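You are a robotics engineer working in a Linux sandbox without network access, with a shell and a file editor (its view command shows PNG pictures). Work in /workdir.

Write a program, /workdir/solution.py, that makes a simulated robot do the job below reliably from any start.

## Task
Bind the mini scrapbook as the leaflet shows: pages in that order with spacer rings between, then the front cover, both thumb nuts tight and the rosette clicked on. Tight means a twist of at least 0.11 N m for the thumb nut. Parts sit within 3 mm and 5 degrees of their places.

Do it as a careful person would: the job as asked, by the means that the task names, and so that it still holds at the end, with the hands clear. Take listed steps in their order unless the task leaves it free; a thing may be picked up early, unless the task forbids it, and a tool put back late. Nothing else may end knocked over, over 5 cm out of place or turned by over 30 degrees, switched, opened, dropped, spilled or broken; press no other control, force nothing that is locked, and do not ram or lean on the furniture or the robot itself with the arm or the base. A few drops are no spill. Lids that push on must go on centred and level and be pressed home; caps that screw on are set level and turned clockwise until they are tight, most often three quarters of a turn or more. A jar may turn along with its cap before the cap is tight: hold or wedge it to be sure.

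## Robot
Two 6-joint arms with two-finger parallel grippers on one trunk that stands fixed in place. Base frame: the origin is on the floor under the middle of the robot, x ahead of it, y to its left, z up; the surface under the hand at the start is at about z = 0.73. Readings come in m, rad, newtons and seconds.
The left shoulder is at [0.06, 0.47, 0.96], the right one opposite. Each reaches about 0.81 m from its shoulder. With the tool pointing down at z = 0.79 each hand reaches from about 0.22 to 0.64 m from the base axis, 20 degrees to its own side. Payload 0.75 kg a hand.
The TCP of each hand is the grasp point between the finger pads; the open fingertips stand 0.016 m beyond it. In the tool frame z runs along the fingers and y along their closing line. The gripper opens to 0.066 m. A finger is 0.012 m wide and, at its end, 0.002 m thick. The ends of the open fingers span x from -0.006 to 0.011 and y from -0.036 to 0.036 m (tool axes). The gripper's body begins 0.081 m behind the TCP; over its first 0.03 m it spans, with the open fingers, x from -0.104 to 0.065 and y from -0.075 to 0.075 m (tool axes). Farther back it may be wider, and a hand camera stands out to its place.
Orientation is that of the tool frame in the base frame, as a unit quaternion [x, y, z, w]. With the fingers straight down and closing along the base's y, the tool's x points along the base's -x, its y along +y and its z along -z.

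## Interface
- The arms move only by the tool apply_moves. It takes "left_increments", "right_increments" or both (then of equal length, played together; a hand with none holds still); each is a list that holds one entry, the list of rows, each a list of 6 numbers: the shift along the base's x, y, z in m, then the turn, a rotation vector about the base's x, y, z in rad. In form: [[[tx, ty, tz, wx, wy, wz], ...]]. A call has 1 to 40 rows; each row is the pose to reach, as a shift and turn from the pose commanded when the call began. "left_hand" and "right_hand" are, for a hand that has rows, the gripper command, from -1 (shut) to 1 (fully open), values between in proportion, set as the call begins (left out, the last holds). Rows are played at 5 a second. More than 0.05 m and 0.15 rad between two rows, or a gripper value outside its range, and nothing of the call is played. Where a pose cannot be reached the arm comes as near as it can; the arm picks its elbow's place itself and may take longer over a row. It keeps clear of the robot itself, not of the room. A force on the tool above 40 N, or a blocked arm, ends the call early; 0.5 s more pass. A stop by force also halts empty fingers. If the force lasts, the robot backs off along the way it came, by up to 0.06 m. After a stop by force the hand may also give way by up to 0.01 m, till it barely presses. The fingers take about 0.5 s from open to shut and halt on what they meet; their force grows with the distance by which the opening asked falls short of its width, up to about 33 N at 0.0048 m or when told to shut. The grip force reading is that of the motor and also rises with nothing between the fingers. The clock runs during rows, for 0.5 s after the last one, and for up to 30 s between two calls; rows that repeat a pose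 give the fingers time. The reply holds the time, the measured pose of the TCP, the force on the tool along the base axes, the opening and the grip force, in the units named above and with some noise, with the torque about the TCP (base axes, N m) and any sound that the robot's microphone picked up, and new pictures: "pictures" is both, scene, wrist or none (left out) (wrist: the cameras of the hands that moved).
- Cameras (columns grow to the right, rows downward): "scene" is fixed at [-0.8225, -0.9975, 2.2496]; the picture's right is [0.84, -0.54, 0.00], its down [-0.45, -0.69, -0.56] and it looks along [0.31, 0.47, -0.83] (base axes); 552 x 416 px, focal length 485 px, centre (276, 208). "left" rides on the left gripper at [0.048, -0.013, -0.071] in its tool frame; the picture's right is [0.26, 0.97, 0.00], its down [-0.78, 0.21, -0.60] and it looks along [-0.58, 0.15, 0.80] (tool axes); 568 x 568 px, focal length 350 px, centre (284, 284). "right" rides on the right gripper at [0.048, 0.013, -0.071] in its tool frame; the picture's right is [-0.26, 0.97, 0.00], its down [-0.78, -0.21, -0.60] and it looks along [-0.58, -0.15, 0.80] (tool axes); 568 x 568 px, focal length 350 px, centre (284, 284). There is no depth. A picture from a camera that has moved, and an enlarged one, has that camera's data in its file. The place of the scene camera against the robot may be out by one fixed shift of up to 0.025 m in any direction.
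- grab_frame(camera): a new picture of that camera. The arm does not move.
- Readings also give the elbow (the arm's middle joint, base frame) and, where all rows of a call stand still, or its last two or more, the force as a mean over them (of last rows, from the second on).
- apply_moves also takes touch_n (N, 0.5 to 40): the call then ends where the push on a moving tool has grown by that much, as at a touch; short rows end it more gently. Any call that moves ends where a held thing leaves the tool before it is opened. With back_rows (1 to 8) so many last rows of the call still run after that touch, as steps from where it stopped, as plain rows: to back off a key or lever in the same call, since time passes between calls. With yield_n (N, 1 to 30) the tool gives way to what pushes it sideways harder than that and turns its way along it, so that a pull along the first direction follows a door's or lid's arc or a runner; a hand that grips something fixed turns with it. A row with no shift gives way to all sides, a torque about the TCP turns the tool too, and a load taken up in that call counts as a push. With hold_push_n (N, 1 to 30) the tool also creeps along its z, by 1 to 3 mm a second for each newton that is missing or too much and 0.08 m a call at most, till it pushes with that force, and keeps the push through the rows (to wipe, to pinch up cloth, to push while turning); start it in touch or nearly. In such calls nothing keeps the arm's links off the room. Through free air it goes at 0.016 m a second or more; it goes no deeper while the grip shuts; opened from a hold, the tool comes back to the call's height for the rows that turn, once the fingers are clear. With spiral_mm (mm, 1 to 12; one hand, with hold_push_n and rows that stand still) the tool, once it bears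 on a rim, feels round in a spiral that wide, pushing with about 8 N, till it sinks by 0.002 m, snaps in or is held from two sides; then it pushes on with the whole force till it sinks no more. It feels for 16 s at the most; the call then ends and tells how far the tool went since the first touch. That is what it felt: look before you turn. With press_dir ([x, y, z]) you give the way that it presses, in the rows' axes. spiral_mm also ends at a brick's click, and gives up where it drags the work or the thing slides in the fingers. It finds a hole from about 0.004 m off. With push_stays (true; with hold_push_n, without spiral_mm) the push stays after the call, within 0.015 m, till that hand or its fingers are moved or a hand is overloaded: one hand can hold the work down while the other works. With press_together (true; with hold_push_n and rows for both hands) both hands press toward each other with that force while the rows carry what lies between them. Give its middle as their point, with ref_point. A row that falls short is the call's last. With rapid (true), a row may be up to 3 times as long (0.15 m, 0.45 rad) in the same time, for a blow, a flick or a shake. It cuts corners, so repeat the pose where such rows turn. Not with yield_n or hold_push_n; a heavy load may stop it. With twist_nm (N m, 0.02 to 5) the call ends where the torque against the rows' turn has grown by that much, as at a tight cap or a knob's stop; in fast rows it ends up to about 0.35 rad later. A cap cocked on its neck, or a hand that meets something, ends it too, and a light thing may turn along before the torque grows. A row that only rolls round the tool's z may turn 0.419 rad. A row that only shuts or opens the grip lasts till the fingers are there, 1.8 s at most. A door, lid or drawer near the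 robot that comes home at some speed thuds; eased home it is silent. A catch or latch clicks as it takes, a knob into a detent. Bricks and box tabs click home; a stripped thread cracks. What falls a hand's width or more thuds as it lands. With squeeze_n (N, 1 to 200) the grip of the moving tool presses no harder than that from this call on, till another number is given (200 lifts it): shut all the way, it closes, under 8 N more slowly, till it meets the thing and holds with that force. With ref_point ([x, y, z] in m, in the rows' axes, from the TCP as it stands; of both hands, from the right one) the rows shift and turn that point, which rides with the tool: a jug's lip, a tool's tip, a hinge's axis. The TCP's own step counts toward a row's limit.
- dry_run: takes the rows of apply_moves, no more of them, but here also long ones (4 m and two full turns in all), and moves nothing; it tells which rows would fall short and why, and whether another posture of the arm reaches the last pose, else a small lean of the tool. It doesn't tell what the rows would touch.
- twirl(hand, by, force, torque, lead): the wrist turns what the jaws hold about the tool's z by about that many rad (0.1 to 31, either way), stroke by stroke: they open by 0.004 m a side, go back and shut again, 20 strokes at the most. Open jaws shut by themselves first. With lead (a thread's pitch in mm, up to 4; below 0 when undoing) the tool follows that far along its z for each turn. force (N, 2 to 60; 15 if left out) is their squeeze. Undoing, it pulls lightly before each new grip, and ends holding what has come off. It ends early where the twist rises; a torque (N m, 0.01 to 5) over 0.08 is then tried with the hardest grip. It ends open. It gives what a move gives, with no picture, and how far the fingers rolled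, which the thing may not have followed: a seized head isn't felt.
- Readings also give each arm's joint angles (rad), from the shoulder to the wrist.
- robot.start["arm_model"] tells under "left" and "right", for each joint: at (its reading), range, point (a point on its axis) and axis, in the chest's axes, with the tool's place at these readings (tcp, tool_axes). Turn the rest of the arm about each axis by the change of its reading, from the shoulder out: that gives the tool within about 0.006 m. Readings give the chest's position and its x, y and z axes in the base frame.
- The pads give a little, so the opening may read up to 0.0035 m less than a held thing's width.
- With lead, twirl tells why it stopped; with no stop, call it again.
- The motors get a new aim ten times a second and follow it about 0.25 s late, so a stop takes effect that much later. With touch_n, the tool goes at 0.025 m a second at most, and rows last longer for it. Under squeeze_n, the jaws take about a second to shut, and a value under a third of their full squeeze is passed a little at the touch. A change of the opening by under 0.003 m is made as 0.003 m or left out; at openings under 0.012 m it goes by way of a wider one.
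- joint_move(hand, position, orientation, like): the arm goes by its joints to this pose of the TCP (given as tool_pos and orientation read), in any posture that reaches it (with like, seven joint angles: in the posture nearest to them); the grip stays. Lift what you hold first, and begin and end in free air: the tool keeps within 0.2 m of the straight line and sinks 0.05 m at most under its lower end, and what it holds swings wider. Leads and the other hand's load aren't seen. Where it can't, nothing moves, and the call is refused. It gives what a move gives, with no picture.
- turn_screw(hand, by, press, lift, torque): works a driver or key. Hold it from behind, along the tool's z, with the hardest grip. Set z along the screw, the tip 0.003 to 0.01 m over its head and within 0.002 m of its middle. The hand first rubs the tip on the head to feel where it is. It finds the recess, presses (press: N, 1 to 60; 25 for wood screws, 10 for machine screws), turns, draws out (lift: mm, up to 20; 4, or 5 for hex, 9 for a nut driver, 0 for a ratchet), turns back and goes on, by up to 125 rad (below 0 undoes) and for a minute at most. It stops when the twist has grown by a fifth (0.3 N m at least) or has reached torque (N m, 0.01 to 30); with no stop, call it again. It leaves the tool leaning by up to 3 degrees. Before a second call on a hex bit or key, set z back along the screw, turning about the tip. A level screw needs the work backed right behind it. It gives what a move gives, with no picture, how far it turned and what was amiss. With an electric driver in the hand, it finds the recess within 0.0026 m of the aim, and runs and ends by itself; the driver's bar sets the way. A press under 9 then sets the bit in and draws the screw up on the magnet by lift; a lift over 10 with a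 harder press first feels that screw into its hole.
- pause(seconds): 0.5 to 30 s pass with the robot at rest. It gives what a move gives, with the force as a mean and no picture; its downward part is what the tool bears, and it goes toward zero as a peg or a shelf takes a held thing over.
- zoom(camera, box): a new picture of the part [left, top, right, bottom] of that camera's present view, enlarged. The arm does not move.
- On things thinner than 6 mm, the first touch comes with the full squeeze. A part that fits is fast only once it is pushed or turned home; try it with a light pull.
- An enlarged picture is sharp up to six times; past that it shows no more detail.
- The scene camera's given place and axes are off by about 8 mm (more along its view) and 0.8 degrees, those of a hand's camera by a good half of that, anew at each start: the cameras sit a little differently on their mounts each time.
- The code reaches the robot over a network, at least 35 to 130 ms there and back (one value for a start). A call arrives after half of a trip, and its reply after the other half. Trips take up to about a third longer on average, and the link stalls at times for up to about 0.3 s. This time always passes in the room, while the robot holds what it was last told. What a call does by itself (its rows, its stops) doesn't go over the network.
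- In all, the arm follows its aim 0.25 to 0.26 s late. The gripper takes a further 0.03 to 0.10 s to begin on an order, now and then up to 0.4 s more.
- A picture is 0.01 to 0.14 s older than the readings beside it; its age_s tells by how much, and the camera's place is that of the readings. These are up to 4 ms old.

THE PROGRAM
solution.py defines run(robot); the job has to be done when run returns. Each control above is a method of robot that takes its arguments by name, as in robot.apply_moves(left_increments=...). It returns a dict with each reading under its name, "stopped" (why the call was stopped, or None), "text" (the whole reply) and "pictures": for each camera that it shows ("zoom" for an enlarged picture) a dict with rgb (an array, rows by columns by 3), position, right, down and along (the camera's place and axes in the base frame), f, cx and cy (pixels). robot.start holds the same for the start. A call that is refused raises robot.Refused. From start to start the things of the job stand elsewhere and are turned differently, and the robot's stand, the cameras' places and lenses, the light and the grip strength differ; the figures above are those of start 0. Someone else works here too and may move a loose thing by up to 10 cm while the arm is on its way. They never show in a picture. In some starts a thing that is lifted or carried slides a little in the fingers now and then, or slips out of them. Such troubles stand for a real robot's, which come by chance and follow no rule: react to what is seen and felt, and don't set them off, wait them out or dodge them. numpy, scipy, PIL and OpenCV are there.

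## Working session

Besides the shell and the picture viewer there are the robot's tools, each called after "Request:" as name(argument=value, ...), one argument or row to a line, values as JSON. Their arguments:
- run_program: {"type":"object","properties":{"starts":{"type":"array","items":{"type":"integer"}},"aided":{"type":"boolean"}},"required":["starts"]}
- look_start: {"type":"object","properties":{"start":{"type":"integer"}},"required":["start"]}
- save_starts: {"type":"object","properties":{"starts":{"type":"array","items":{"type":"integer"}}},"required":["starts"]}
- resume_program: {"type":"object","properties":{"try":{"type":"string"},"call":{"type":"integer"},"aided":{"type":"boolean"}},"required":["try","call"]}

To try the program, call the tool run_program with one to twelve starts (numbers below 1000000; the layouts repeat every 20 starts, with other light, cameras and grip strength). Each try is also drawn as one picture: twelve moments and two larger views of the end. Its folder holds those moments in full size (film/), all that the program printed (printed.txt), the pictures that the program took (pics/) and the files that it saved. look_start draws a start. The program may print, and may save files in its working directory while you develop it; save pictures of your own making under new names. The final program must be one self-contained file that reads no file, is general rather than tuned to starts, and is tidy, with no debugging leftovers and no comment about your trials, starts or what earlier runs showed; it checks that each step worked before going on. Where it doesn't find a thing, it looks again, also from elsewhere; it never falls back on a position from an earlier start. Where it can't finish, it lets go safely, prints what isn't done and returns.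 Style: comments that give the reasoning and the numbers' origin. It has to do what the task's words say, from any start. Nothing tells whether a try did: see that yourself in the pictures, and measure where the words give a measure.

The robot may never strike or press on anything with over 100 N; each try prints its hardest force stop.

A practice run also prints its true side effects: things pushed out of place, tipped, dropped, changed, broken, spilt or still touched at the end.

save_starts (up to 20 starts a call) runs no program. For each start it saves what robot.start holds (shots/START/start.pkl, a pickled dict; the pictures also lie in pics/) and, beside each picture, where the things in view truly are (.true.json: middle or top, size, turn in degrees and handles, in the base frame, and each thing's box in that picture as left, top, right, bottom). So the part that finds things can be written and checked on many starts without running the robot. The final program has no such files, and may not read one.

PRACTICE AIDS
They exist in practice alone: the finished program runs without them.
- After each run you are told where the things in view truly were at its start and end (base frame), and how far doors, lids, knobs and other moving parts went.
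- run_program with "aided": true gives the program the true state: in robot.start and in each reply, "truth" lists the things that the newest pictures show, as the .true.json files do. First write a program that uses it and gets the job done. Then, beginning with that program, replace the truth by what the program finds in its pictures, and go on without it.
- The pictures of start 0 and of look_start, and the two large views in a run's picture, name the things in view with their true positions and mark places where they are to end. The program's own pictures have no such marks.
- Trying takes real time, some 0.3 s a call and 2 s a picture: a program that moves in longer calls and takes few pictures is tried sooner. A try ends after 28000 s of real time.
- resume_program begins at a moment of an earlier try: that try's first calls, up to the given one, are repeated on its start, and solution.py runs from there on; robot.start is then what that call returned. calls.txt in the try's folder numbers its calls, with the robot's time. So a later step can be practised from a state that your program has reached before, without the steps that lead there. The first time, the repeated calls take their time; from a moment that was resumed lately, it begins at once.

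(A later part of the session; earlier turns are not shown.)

```bash
cd /workdir; ls -la . src dev runs; wc -l src/*.py dev/*.py
```

```text
.:
total 100
drwxr-xr-x  9 agent agent  4096 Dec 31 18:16 .
drwxr-xr-x 22 root  root   4096 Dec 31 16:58 ..
drwxr-xr-x  2 agent agent  4096 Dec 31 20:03 __pycache__
-rwxr-xr-x  1 agent agent   189 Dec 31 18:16 build.sh
drwxr-xr-x  2 agent agent  4096 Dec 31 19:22 dev
drwxr-xr-x  2 agent agent  4096 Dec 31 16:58 pics
drwxr-xr-x 24 agent agent  4096 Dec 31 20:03 runs
drwxr-xr-x 22 agent agent  4096 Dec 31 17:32 shots
-rw-r--r--  1 agent agent 50218 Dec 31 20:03 solution.py
drwxr-xr-x  2 agent agent  4096 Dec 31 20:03 src
drwxr-xr-x  3 agent agent  4096 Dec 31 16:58 start0

dev:
total 19792
drwxr-xr-x 2 agent agent    4096 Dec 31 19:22 .
drwxr-xr-x 9 agent agent    4096 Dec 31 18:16 ..
-rw-r--r-- 1 agent agent     958 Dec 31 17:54 G.pkl
-rw-r--r-- 1 agent agent 2761752 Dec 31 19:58 a.png
-rw-r--r-- 1 agent agent 4221488 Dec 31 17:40 b.png
-rw-r--r-- 1 agent agent     973 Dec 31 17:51 ba.py
-rw-r--r-- 1 agent agent    1943 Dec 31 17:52 ba2.py
-rw-r--r-- 1 agent agent     531 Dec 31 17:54 ba3.py
-rw-r--r-- 1 agent agent    1138 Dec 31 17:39 base.py
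-rw-r--r-- 1 agent agent    3526 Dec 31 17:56 fing.py
-rw-r--r-- 1 agent agent    2298 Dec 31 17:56 fing2.py
-rw-r--r-- 1 agent agent    2214 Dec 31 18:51 hook.py
-rw-r--r-- 1 agent agent    2992 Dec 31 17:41 kin.py
-rw-r--r-- 1 agent agent 2595961 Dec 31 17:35 m0.png
-rw-r--r-- 1 agent agent 2563975 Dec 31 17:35 m1.png
-rw-r--r-- 1 agent agent 2535644 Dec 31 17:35 m2.png
-rw-r--r-- 1 agent agent 2648707 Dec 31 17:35 m3.png
-rw-r--r-- 1 agent agent 2448926 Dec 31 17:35 m4.png
-rw-r--r-- 1 agent agent     667 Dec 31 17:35 montage.py
-rw-r--r-- 1 agent agent   30408 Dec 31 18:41 o.txt
-rw-r--r-- 1 agent agent   14070 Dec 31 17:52 poses0.pkl
-rw-r--r-- 1 agent agent   14070 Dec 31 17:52 poses10.pkl
-rw-r--r-- 1 agent agent   14070 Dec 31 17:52 poses6.pkl
-rw-r--r-- 1 agent agent     819 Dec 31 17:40 sheet.py
-rw-r--r-- 1 agent agent    1872 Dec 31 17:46 t1.py
-rw-r--r-- 1 agent agent     620 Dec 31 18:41 t10.py
-rw-r--r-- 1 agent agent    2050 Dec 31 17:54 t2.py
-rw-r--r-- 1 agent agent    1419 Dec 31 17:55 t3.py
-rw-r--r-- 1 agent agent    1202 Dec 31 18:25 t4.py
-rw-r--r-- 1 agent agent     685 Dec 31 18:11 t5.py
-rw-r--r-- 1 agent agent    1621 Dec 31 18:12 t6.py
-rw-r--r-- 1 agent agent     877 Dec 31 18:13 t7.py
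-rw-r--r-- 1 agent agent    1290 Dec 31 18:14 t8.py
-rw-r--r-- 1 agent agent     907 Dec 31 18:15 t9.py
-rw-r--r-- 1 agent agent   86606 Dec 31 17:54 true0.pkl
-rw-r--r-- 1 agent agent   86610 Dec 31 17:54 true10.pkl
-rw-r--r-- 1 agent agent   86616 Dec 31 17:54 true6.pkl
-rw-r--r-- 1 agent agent    3940 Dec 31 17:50 v0.py
-rw-r--r-- 1 agent agent    8346 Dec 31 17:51 v1.py
-rw-r--r-- 1 agent agent     924 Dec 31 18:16 x1.py
-rw-r--r-- 1 agent agent    3239 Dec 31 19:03 x2.py
-rw-r--r-- 1 agent agent    1126 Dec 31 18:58 x3.py
-rw-r--r-- 1 agent agent    2875 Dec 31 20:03 x4.py

runs:
total 96
drwxr-xr-x 24 agent agent 4096 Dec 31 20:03 .
drwxr-xr-x  9 agent agent 4096 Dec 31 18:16 ..
drwxr-xr-x  3 agent agent 4096 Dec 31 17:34 002_start1
drwxr-xr-x  4 agent agent 4096 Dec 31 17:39 003_start0
drwxr-xr-x  4 agent agent 4096 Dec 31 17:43 004_start0
drwxr-xr-x  4 agent agent 4096 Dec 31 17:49 005_start0
drwxr-xr-x  4 agent agent 4096 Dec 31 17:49 005_start10
drwxr-xr-x  4 agent agent 4096 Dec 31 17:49 005_start6
drwxr-xr-x  4 agent agent 4096 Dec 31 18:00 006_start0
drwxr-xr-x  4 agent agent 4096 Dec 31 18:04 007_start0
drwxr-xr-x  4 agent agent 4096 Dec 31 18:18 008_start0
drwxr-xr-x  4 agent agent 4096 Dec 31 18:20 009_start0
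drwxr-xr-x  4 agent agent 4096 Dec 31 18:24 010_start0
drwxr-xr-x  4 agent agent 4096 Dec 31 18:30 011_start0
drwxr-xr-x  3 agent agent 4096 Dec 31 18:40 012_start0
drwxr-xr-x  3 agent agent 4096 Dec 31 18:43 013_start0
drwxr-xr-x  3 agent agent 4096 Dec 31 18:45 014_start0
drwxr-xr-x  3 agent agent 4096 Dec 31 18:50 015_start0
drwxr-xr-x  4 agent agent 4096 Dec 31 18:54 016_start0
drwxr-xr-x  3 agent agent 4096 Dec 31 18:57 017_start0
drwxr-xr-x  4 agent agent 4096 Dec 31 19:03 018_start0
drwxr-xr-x  4 agent agent 4096 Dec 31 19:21 019_start0
drwxr-xr-x  4 agent agent 4096 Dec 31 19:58 020_start0
drwxr-xr-x  4 agent agent 4096 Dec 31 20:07 021_start0

src:
total 60
drwxr-xr-x 2 agent agent  4096 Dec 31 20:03 .
drwxr-xr-x 9 agent agent  4096 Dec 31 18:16 ..
-rw-r--r-- 1 agent agent  1561 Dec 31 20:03 a_geom.py
-rw-r--r-- 1 agent agent 15773 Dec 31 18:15 b_vision.py
-rw-r--r-- 1 agent agent  2626 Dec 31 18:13 c_find.py
-rw-r--r-- 1 agent agent 18777 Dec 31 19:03 d_arm.py
-rw-r--r-- 1 agent agent  4087 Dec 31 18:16 e_job.py
-rw-r--r-- 1 agent agent  2305 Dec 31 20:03 f_work.py
   68 src/a_geom.py
  330 src/b_vision.py
   53 src/c_find.py
  370 src/d_arm.py
   89 src/e_job.py
   42 src/f_work.py
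   19 dev/ba.py
   33 dev/ba2.py
    8 dev/ba3.py
   22 dev/base.py
   45 dev/fing.py
   33 dev/fing2.py
   43 dev/hook.py
   58 dev/kin.py
   14 dev/montage.py
   15 dev/sheet.py
   31 dev/t1.py
   12 dev/t10.py
   35 dev/t2.py
   22 dev/t3.py
   20 dev/t4.py
   12 dev/t5.py
   29 dev/t6.py
   15 dev/t7.py
   20 dev/t8.py
   19 dev/t9.py
   63 dev/v0.py
  125 dev/v1.py
   18 dev/x1.py
   45 dev/x2.py
   16 dev/x3.py
   38 dev/x4.py
 1762 total
```

```bash
cd /workdir; cat src/a_geom.py src/b_vision.py
```

```text
import cv2
import numpy as np
from scipy.ndimage import gaussian_filter1d
from scipy.optimize import brentq
from scipy.spatial.transform import Rotation

# ---------------------------------------------------------------------------
# Rigid motions. Poses are 4 x 4 matrices; a twist is (shift, rotation vector).
# ---------------------------------------------------------------------------
MM = 0.001
EX, EY, EZ = np.eye(3)


def rot(vector):
    return cv2.Rodrigues(np.asarray(vector, float))[0]


def rotvec(matrix):
    return Rotation.from_matrix(matrix).as_rotvec()


def pose(shift=(0, 0, 0), turn=np.eye(3)):
    result = np.eye(4)
    result[:3, :3], result[:3, 3] = turn, shift
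    return result


def inv(frame):
    return pose(-frame[:3, :3].T @ frame[:3, 3], frame[:3, :3].T)


def apply(frame, points):
    return points @ frame[:3, :3].T + frame[:3, 3]


def from_twist(twist):
    return pose(twist[:3], rot(twist[3:]))


def to_twist(frame):
    return np.r_[frame[:3, 3], rotvec(frame[:3, :3])]


def flat_pose(x, y, z=0.0, yaw=0.0):
    return pose((x, y, z), rot(yaw * EZ))


def yaw_of(frame):
    return np.arctan2(frame[1, 0], frame[0, 0])


def tilt_of(frame):
    return np.arccos(np.clip(frame[2, 2], -1, 1))


def raised(frame, height):
    return pose(height * EZ) @ frame


def norm(vector):
    return float(np.linalg.norm(vector))


def leaning(azimuth, lean):
    """Tool axes with a level closing line and the fingers leaning toward the azimuth."""
    return rot(azimuth * EZ) @ rot(-lean * EY) @ np.diag([-1.0, 1.0, -1.0])


# ---------------------------------------------------------------------------
# The kit. Everything is told in the mat's frame: origin at the middle of its top,
# y along its length, z up. Sizes were measured in pictures of the kit.
# ---------------------------------------------------------------------------
MAT_HEIGHT = 0.748
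MAT_HALF = np.array([0.153, 0.389])
GRID = 0.025
JIG = np.array([0.045, -0.005, 0.0])
SHEET_HALF_WIDTH, SHEET = 0.029, 0.003
HOLES = np.array([[-0.019, 0.056, 0.0], [0.019, 0.056, 0.0]])
POSTS = JIG + HOLES
POST_RADIUS, POST_TOP = 0.0024, 0.060
RING_RADIUS, RING = 0.0075, 0.006
NUT_RADIUS, NUT, NUT_COLLAR = 0.009, 0.011, 0.003
SHEET_STANDS = [(x, y) for y in (-0.2, 0.19) for x in (-0.1, 0.0, 0.1)]
RING_STANDS = [(x, y) for y in (-0.32, 0.32) for x in (-0.1, -0.05, 0.0, 0.05, 0.1)]
SHEET_STAND_HEIGHT, RING_STAND_HEIGHT = 0.007, 0.006

# The leaflet's order, from the back cover up.
PAGE_ORDER = ("pink", "yellow", "green", "blue", "purple")
SHEET_COLOURS = PAGE_ORDER + ("teal",)

# Hues as (log R/G, log B/G) against the grey mat, which cancels light and colour cast.
HUES = {
    "wood": (0.19, -0.29), "yellow": (0.19, -0.80), "blue": (-0.29, 0.28),
    "teal": (-0.39, -0.06), "pink": (0.42, 0.04), "purple": (0.27, 0.37),
    "green": (-0.28, -0.41), "red": (0.69, -0.01),
}


def hue_filter(colour):
    """RGB weights that give 0 on anything grey, shadows included, and 1 on this colour."""
    rgb = np.exp([HUES[colour][0], 0.0, HUES[colour][1]])
    weights = (rgb - rgb.mean()) / rgb.max()
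    return weights / (weights @ weights)


BRIGHTNESS = np.full(3, 0.5)
FILTERS = {colour: hue_filter(colour) for colour in HUES}

# One sample of an edge: its middle, its extent, the way out of the body, the RGB
# weights that fall across it, how far it is trusted, and whether it is a thin dark line.
EDGE = np.dtype([("at", float, 3), ("along", float, 3), ("out", float, 3),
                 ("filter", float, 3), ("trust", float), ("line", bool)])


def edge_samples(at, along, out, weights, trust=1.0, line=False):
    samples = np.zeros(len(at), EDGE)
    for field, value in zip(EDGE.names, (at, along, out, weights, trust, line)):
        samples[field] = value
    return samples


def segment(start, end, out, weights, step=0.005, **more):
    start, end = np.asarray(start, float), np.asarray(end, float)
    count = max(1, round(norm(end - start) / step))
    share = 0.04 + 0.92 * (np.arange(count) + 0.5) / count
    return edge_samples(start + np.outer(share, end - start), 0.9 * (end - start) / count,
                        out, weights, **more)


def circle(centre, radius, weights, count=24, hole=False):
    angle = (np.arange(count) + 0.5) * 2 * np.pi / count
    out = np.c_[np.cos(angle), np.sin(angle), np.zeros(count)]
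    return edge_samples(centre + radius * out, np.cross(EZ, out) * 2.5 * radius / count,
                        -out if hole else out, weights)


def facing(samples, eye):
    return ((eye - samples["at"]) * samples["out"]).sum(1) > 0


def rectangle(low, high, height, weights):
    (x0, y0), (x1, y1) = low[:2], high[:2]
    corners = np.array([[x0, y0, height], [x1, y0, height], [x1, y1, height], [x0, y1, height]])
    return np.concatenate([segment(corners[i], corners[(i + 1) % 4], out, weights)
                           for i, out in enumerate((-EY, EX, EY, -EX))])


def top_rim(samples, eye):
    """A rim that faces the camera only borders the body's own side, so it counts less."""
    samples["trust"][facing(samples, eye)] = 0.3
    return samples


def flanks(foot, radius, height, eye, weights, step):
    """The two outlines of an upright cylinder."""
    toward = (eye - foot) * [1, 1, 0]
    distance = max(norm(toward), 1.01 * radius)
    toward, share = toward / distance, radius / distance
    outs = [share * toward + side * np.sqrt(1 - share ** 2) * np.cross(EZ, toward)
            for side in (-1, 1)]
    return np.concatenate([segment(foot + radius * out, foot + radius * out + height * EZ,
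                                   out, weights, step) for out in outs])


class Thing:
    """A body with its origin at the middle of its underside."""
    boxes = ()

    def __init__(self, name, colour, place=None):
        self.name, self.colour, self.place = name, colour, place
        self.filter = FILTERS[colour]


class Sheet(Thing):
    """A page or a cover: 3 mm board with two holes; a page bears a photo 6 mm high."""

    def __init__(self, colour, place=None):
        cover = colour == "teal"
        super().__init__("front cover" if cover else colour + " page", colour, place)
        self.boxes = [((-SHEET_HALF_WIDTH, -0.0675 if cover else -0.0575, 0),
                       (SHEET_HALF_WIDTH, 0.0675, SHEET))]
        if not cover:
            self.boxes.append(((-0.021, -0.053, SHEET), (0.021, 0.002, SHEET + RING)))

    def edges(self, eye):
        holes = [circle(hole + SHEET * EZ, 0.0032, BRIGHTNESS, 12, hole=True) for hole in HOLES]
        return np.concatenate([top_rim(rectangle(*self.boxes[0], SHEET, self.filter), eye), *holes])


class Disc(Thing):
    """A ring or a nut: a short upright cylinder with a hole."""

    def __init__(self, name, colour, radius, foot, top, bore, place):
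        super().__init__(name, colour, place)
        self.radius, self.foot, self.top, self.bore = radius, foot, top, bore
        half = 0.7 * radius
        self.boxes = [((-half, -half, foot), (half, half, top))]

    def edges(self, eye):
        below = circle(self.foot * EZ, self.radius, self.filter)
        below["trust"] = 0.3
        return np.concatenate([
            top_rim(circle(self.top * EZ, self.radius, self.filter), eye),
            circle(self.top * EZ, self.bore, BRIGHTNESS, 12, hole=True),
            flanks(self.foot * EZ, self.radius, self.top - self.foot, eye, self.filter, 0.002),
            below[facing(below, eye)]])


def ring(place):
    return Disc("spacer ring", "wood", RING_RADIUS, 0.0, RING, 0.003, place)


def nut(place):
    return Disc("thumb nut", "yellow", NUT_RADIUS, NUT_COLLAR, NUT, 0.0027, place)


class Mat(Thing):
    """The mat's grid, the jig's four blocks and the back cover with its posts."""

    def __init__(self):
        super().__init__("mat", "wood", np.eye(4))
        spans = [((0.030, -0.0106), (0.039, 0.0106)), ((-0.039, -0.0106), (-0.030, 0.0106)),
                 ((-0.0234, 0.0686), (0.0234, 0.0775)), ((-0.0234, -0.0775), (0.0234, -0.0686))]
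        self.blocks = [(JIG + (*low, 0), JIG + (*high, 0.009)) for low, high in spans]
        self.back = JIG + (-0.0285, -0.0672, 0), JIG + (0.0285, 0.0672, SHEET)
        posts = [(post - (0.002, 0.002, 0), post + (0.002, 0.002, POST_TOP)) for post in POSTS]
        self.boxes = self.blocks + [self.back] + posts
        faint = dict(step=0.0125, trust=0.7, line=True)
        self.grid = np.concatenate(
            [segment((x, -0.4, 0), (x, 0.4, 0), EX, 0, **faint) for x in GRID * np.arange(-5, 6)]
            + [segment((-0.16, y, 0), (0.16, y, 0), EY, 0, **faint) for y in GRID * np.arange(-15, 16)])

    def edges(self, eye):
        parts = [self.grid, top_rim(rectangle(*self.back, SHEET, FILTERS["teal"]), eye)]
        for low, high in self.blocks:
            top, bottom = (rectangle(low, high, z, self.filter) for z in (high[2], 0.0))
            parts += [top[~facing(top, eye)], bottom[facing(bottom, eye)]]
        parts += [flanks(post + 0.005 * EZ, POST_RADIUS, POST_TOP - 0.007, eye,
                         FILTERS["yellow"], 0.003) for post in POSTS]
        return np.concatenate(parts)


def visible_edges(things, eye, others=()):
    """The things' edge samples in the mat's frame, less those that any body hides."""
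    parts = []
    for thing in things:
        samples = thing.edges(apply(inv(thing.place), eye))
        samples["at"] = apply(thing.place, samples["at"])
        for field in ("along", "out"):
            samples[field] = samples[field] @ thing.place[:3, :3].T
        parts.append(samples)
    samples = np.concatenate(parts)
    # Grid lines are so faint that they need 4 mm of clear mat around them.
    margin = np.where(samples["line"], 0.004, -0.0002)[:, None]
    seen = np.ones(len(samples), bool)
    for thing in (*things, *others):
        local = inv(thing.place)
        start = apply(local, samples["at"])
        ray = apply(local, eye) - start + 1e-9
        for low, high in thing.boxes:
            one, two = (low - margin - start) / ray, (high + margin - start) / ray
            enter, leave = np.minimum(one, two).max(1), np.maximum(one, two).min(1)
            seen &= ~((enter < leave) & (leave > 1e-3) & (enter < 1))
    return samples[seen]


# ---------------------------------------------------------------------------
# Pictures
# ---------------------------------------------------------------------------
def sample(image, pixels):
    """Bilinear values at pixels of any shape (OpenCV wants a map under 32768 wide)."""
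    flat = pixels.reshape(-1, 2).astype(np.float32)
    padded = np.vstack([flat, np.zeros((1000 - len(flat) % 1000, 2), np.float32)])
    values = cv2.remap(image, padded.reshape(-1, 1000, 2), None, cv2.INTER_LINEAR)
    depth = image.shape[2:]
    return values.reshape(-1, *depth)[:len(flat)].reshape(*pixels.shape[:-1], *depth)


def mat_colour(rgb):
    """The commonest bluish grey of a picture that is mostly mat."""
    pixels = rgb[::2, ::2].reshape(-1, 3).astype(float)
    pixels = pixels[pixels.sum(1) > 170]
    hue = np.log((pixels[:, [0, 2]] + 1) / (pixels[:, [1]] + 1))
    counts, reds, blues = np.histogram2d(*hue.T, bins=25, range=[[-0.17, 0.08], [0.02, 0.27]])
    i, j = np.unravel_index(cv2.GaussianBlur(counts, (0, 0), 1).argmax(), counts.shape)
    near = np.abs(hue - [reds[i], blues[j]]).max(1) < 0.03
    return np.median(pixels[near] if near.any() else pixels, 0)


class View:
    """A picture, with its colours told against the mat's."""

    def __init__(self, picture, grey):
        self.rgb = picture["rgb"]
        self.focal = picture["f"]
        self.centre = np.array([picture["cx"], picture["cy"]]) - 0.5
        self.size = np.array(self.rgb.shape[1::-1])
        self.image = (self.rgb / grey).astype(np.float32)
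        self.fingers = np.zeros(self.rgb.shape[:2], np.float32)

    def hide(self, corners):
        """Marks the outline of a convex body, given in the camera's frame, as finger."""
        hull = cv2.convexHull(self.project(corners).clip(-30000, 30000).astype(np.int32))
        cv2.fillConvexPoly(self.fingers, hull, 1.0)

    def project(self, points):
        """Pixels of points in the camera's frame; those behind it land far outside."""
        return points[..., :2] / np.maximum(points[..., 2:], 1e-4) * self.focal + self.centre

    def inside(self, pixels, border=0):
        return ((pixels > border) & (pixels < self.size - 1 - border)).all(-1)

    def mask(self, colour):
        logs = np.log(cv2.GaussianBlur(self.image, (0, 0), 1) + 0.01)
        hue, wanted = logs[..., [0, 2]] - logs[..., [1]], np.array(HUES[colour])
        strength = hue @ wanted / (wanted @ wanted)
        off = np.linalg.norm(hue - strength[..., None] * wanted, axis=-1)
        return ((strength > 0.45) & (strength < 1.6) & (off < 0.09)
                & (logs.max(2) > -1.0)).astype(np.float32)

    def plan(self, image, camera, points):
        """The image's values at points of the mat's frame."""
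        return sample(image, self.project(apply(inv(camera), points)).clip(-9, 9999))

    def match(self, samples, to_camera, reach):
        """Searches across each edge sample, `reach` pixels either way, for its step.

        Gives the places found, the normals in the picture and the strengths (0: none).
        """
        def pixels(offset):
            return self.project(apply(to_camera, samples["at"] + offset))

        middle = pixels(0)
        along = pixels(samples["along"] / 2) - pixels(-samples["along"] / 2)
        normal = along[:, ::-1] * [1, -1] / (np.linalg.norm(along, axis=1)[:, None] + 1e-9)
        normal *= np.sign(((pixels(samples["out"] * 1e-4) - middle) * normal).sum(1))[:, None]
        across = np.arange(-reach - 4, reach + 4.01, 0.5)
        lengthwise = np.linspace(-0.45, 0.45, 7)
        profile = sample(self.image, middle[:, None, None]
                         + across[:, None, None] * normal[:, None, None]
                         + lengthwise[:, None] * along[:, None, None]).mean(2)
        # Both responses are scaled to about 1 on a clean edge or line.
        response = -6 * gaussian_filter1d((profile * samples["filter"][:, None]).sum(2), 1.6, order=1)
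        light = profile.mean(2).clip(0.05)
        valley = 240 * gaussian_filter1d(light, 2.4, order=2) / light.mean(1, keepdims=True).clip(0.2)
        coloured = np.abs(profile / light[..., None] - 1).max((1, 2)) > 0.1
        valley[coloured | (np.abs(valley).max(1) > 2.5)] = 0
        response = np.where(samples["line"][:, None], valley, response)
        before, here, after = response[:, 7:-9], response[:, 8:-8], response[:, 9:-7]
        score = np.minimum(here, 1) * np.exp(-0.85 * (across[8:-8] / reach) ** 2)
        score[(here <= before) | (here < after) | (here < 0.12)] = 0
        best = np.arange(len(samples)), score.argmax(1)
        bend = np.minimum(before[best] - 2 * here[best] + after[best], -1e-9)
        offset = across[8:-8][best[1]] + (0.25 * (before[best] - after[best]) / bend).clip(-0.5, 0.5)
        return middle + offset[:, None] * normal, normal, np.where(score[best] > 0, here[best], 0)


class Fit:
    """Fits a body's pose in the camera's frame to the edges in a view.

    `edges(eye)` gives the body's edge samples in its own frame. The columns of `spread`
    are the twists, in that frame, by which the guess may be off (one deviation each).
    `support` is the share of the edges in view that were found where the fit puts them.
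    """

    def __init__(self, view, edges, guess, spread, reaches):
        self.pose, self.support, self.count = guess, 0.0, 0
        self.information = np.zeros((6, 6))
        amount = np.zeros(spread.shape[1])
        for reach in reaches:
            samples = edges(inv(self.pose)[:3, 3])
            pixels = view.project(apply(self.pose, samples["at"]))
            usable = view.inside(pixels, 6) & (sample(view.fingers, pixels.clip(-9, 9999)) < 0.01)
            if reach > 6:
                usable &= ~samples["line"]
            samples = samples[usable]
            if len(samples) < 6:
                return
            found, normal, strength = view.match(samples, self.pose, reach)
            weight = samples["trust"] * np.minimum(strength / 0.6, 1) / 0.5 ** 2
            for scale in (0.4, 0.3, 0.2, 0.15, 0.15):
                points = apply(self.pose, samples["at"])
                miss = ((view.project(points) - found) * normal).sum(1)
                slope = np.c_[normal, -(normal * points[:, :2]).sum(1) / points[:, 2]]
                slope = (slope * view.focal / points[:, 2:]) @ self.pose[:3, :3]
                jacobian = np.c_[slope, np.cross(samples["at"], slope)]
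                weighted = jacobian.T * weight / (1 + (miss / (scale * reach)) ** 2)
                self.information = weighted @ jacobian
                amount -= np.linalg.solve(
                    spread.T @ self.information @ spread + np.eye(len(amount)),
                    spread.T @ weighted @ miss + amount)
                self.pose = guess @ from_twist(spread @ amount)
            good = (strength > 0) & (np.abs(miss) < 0.35 * reach)
            firm = samples["trust"] * ~samples["line"]
            self.support, self.count = firm @ good / max(firm.sum(), 1), int(good.sum())
            self.samples, self.miss, self.strength = samples, miss, strength
```

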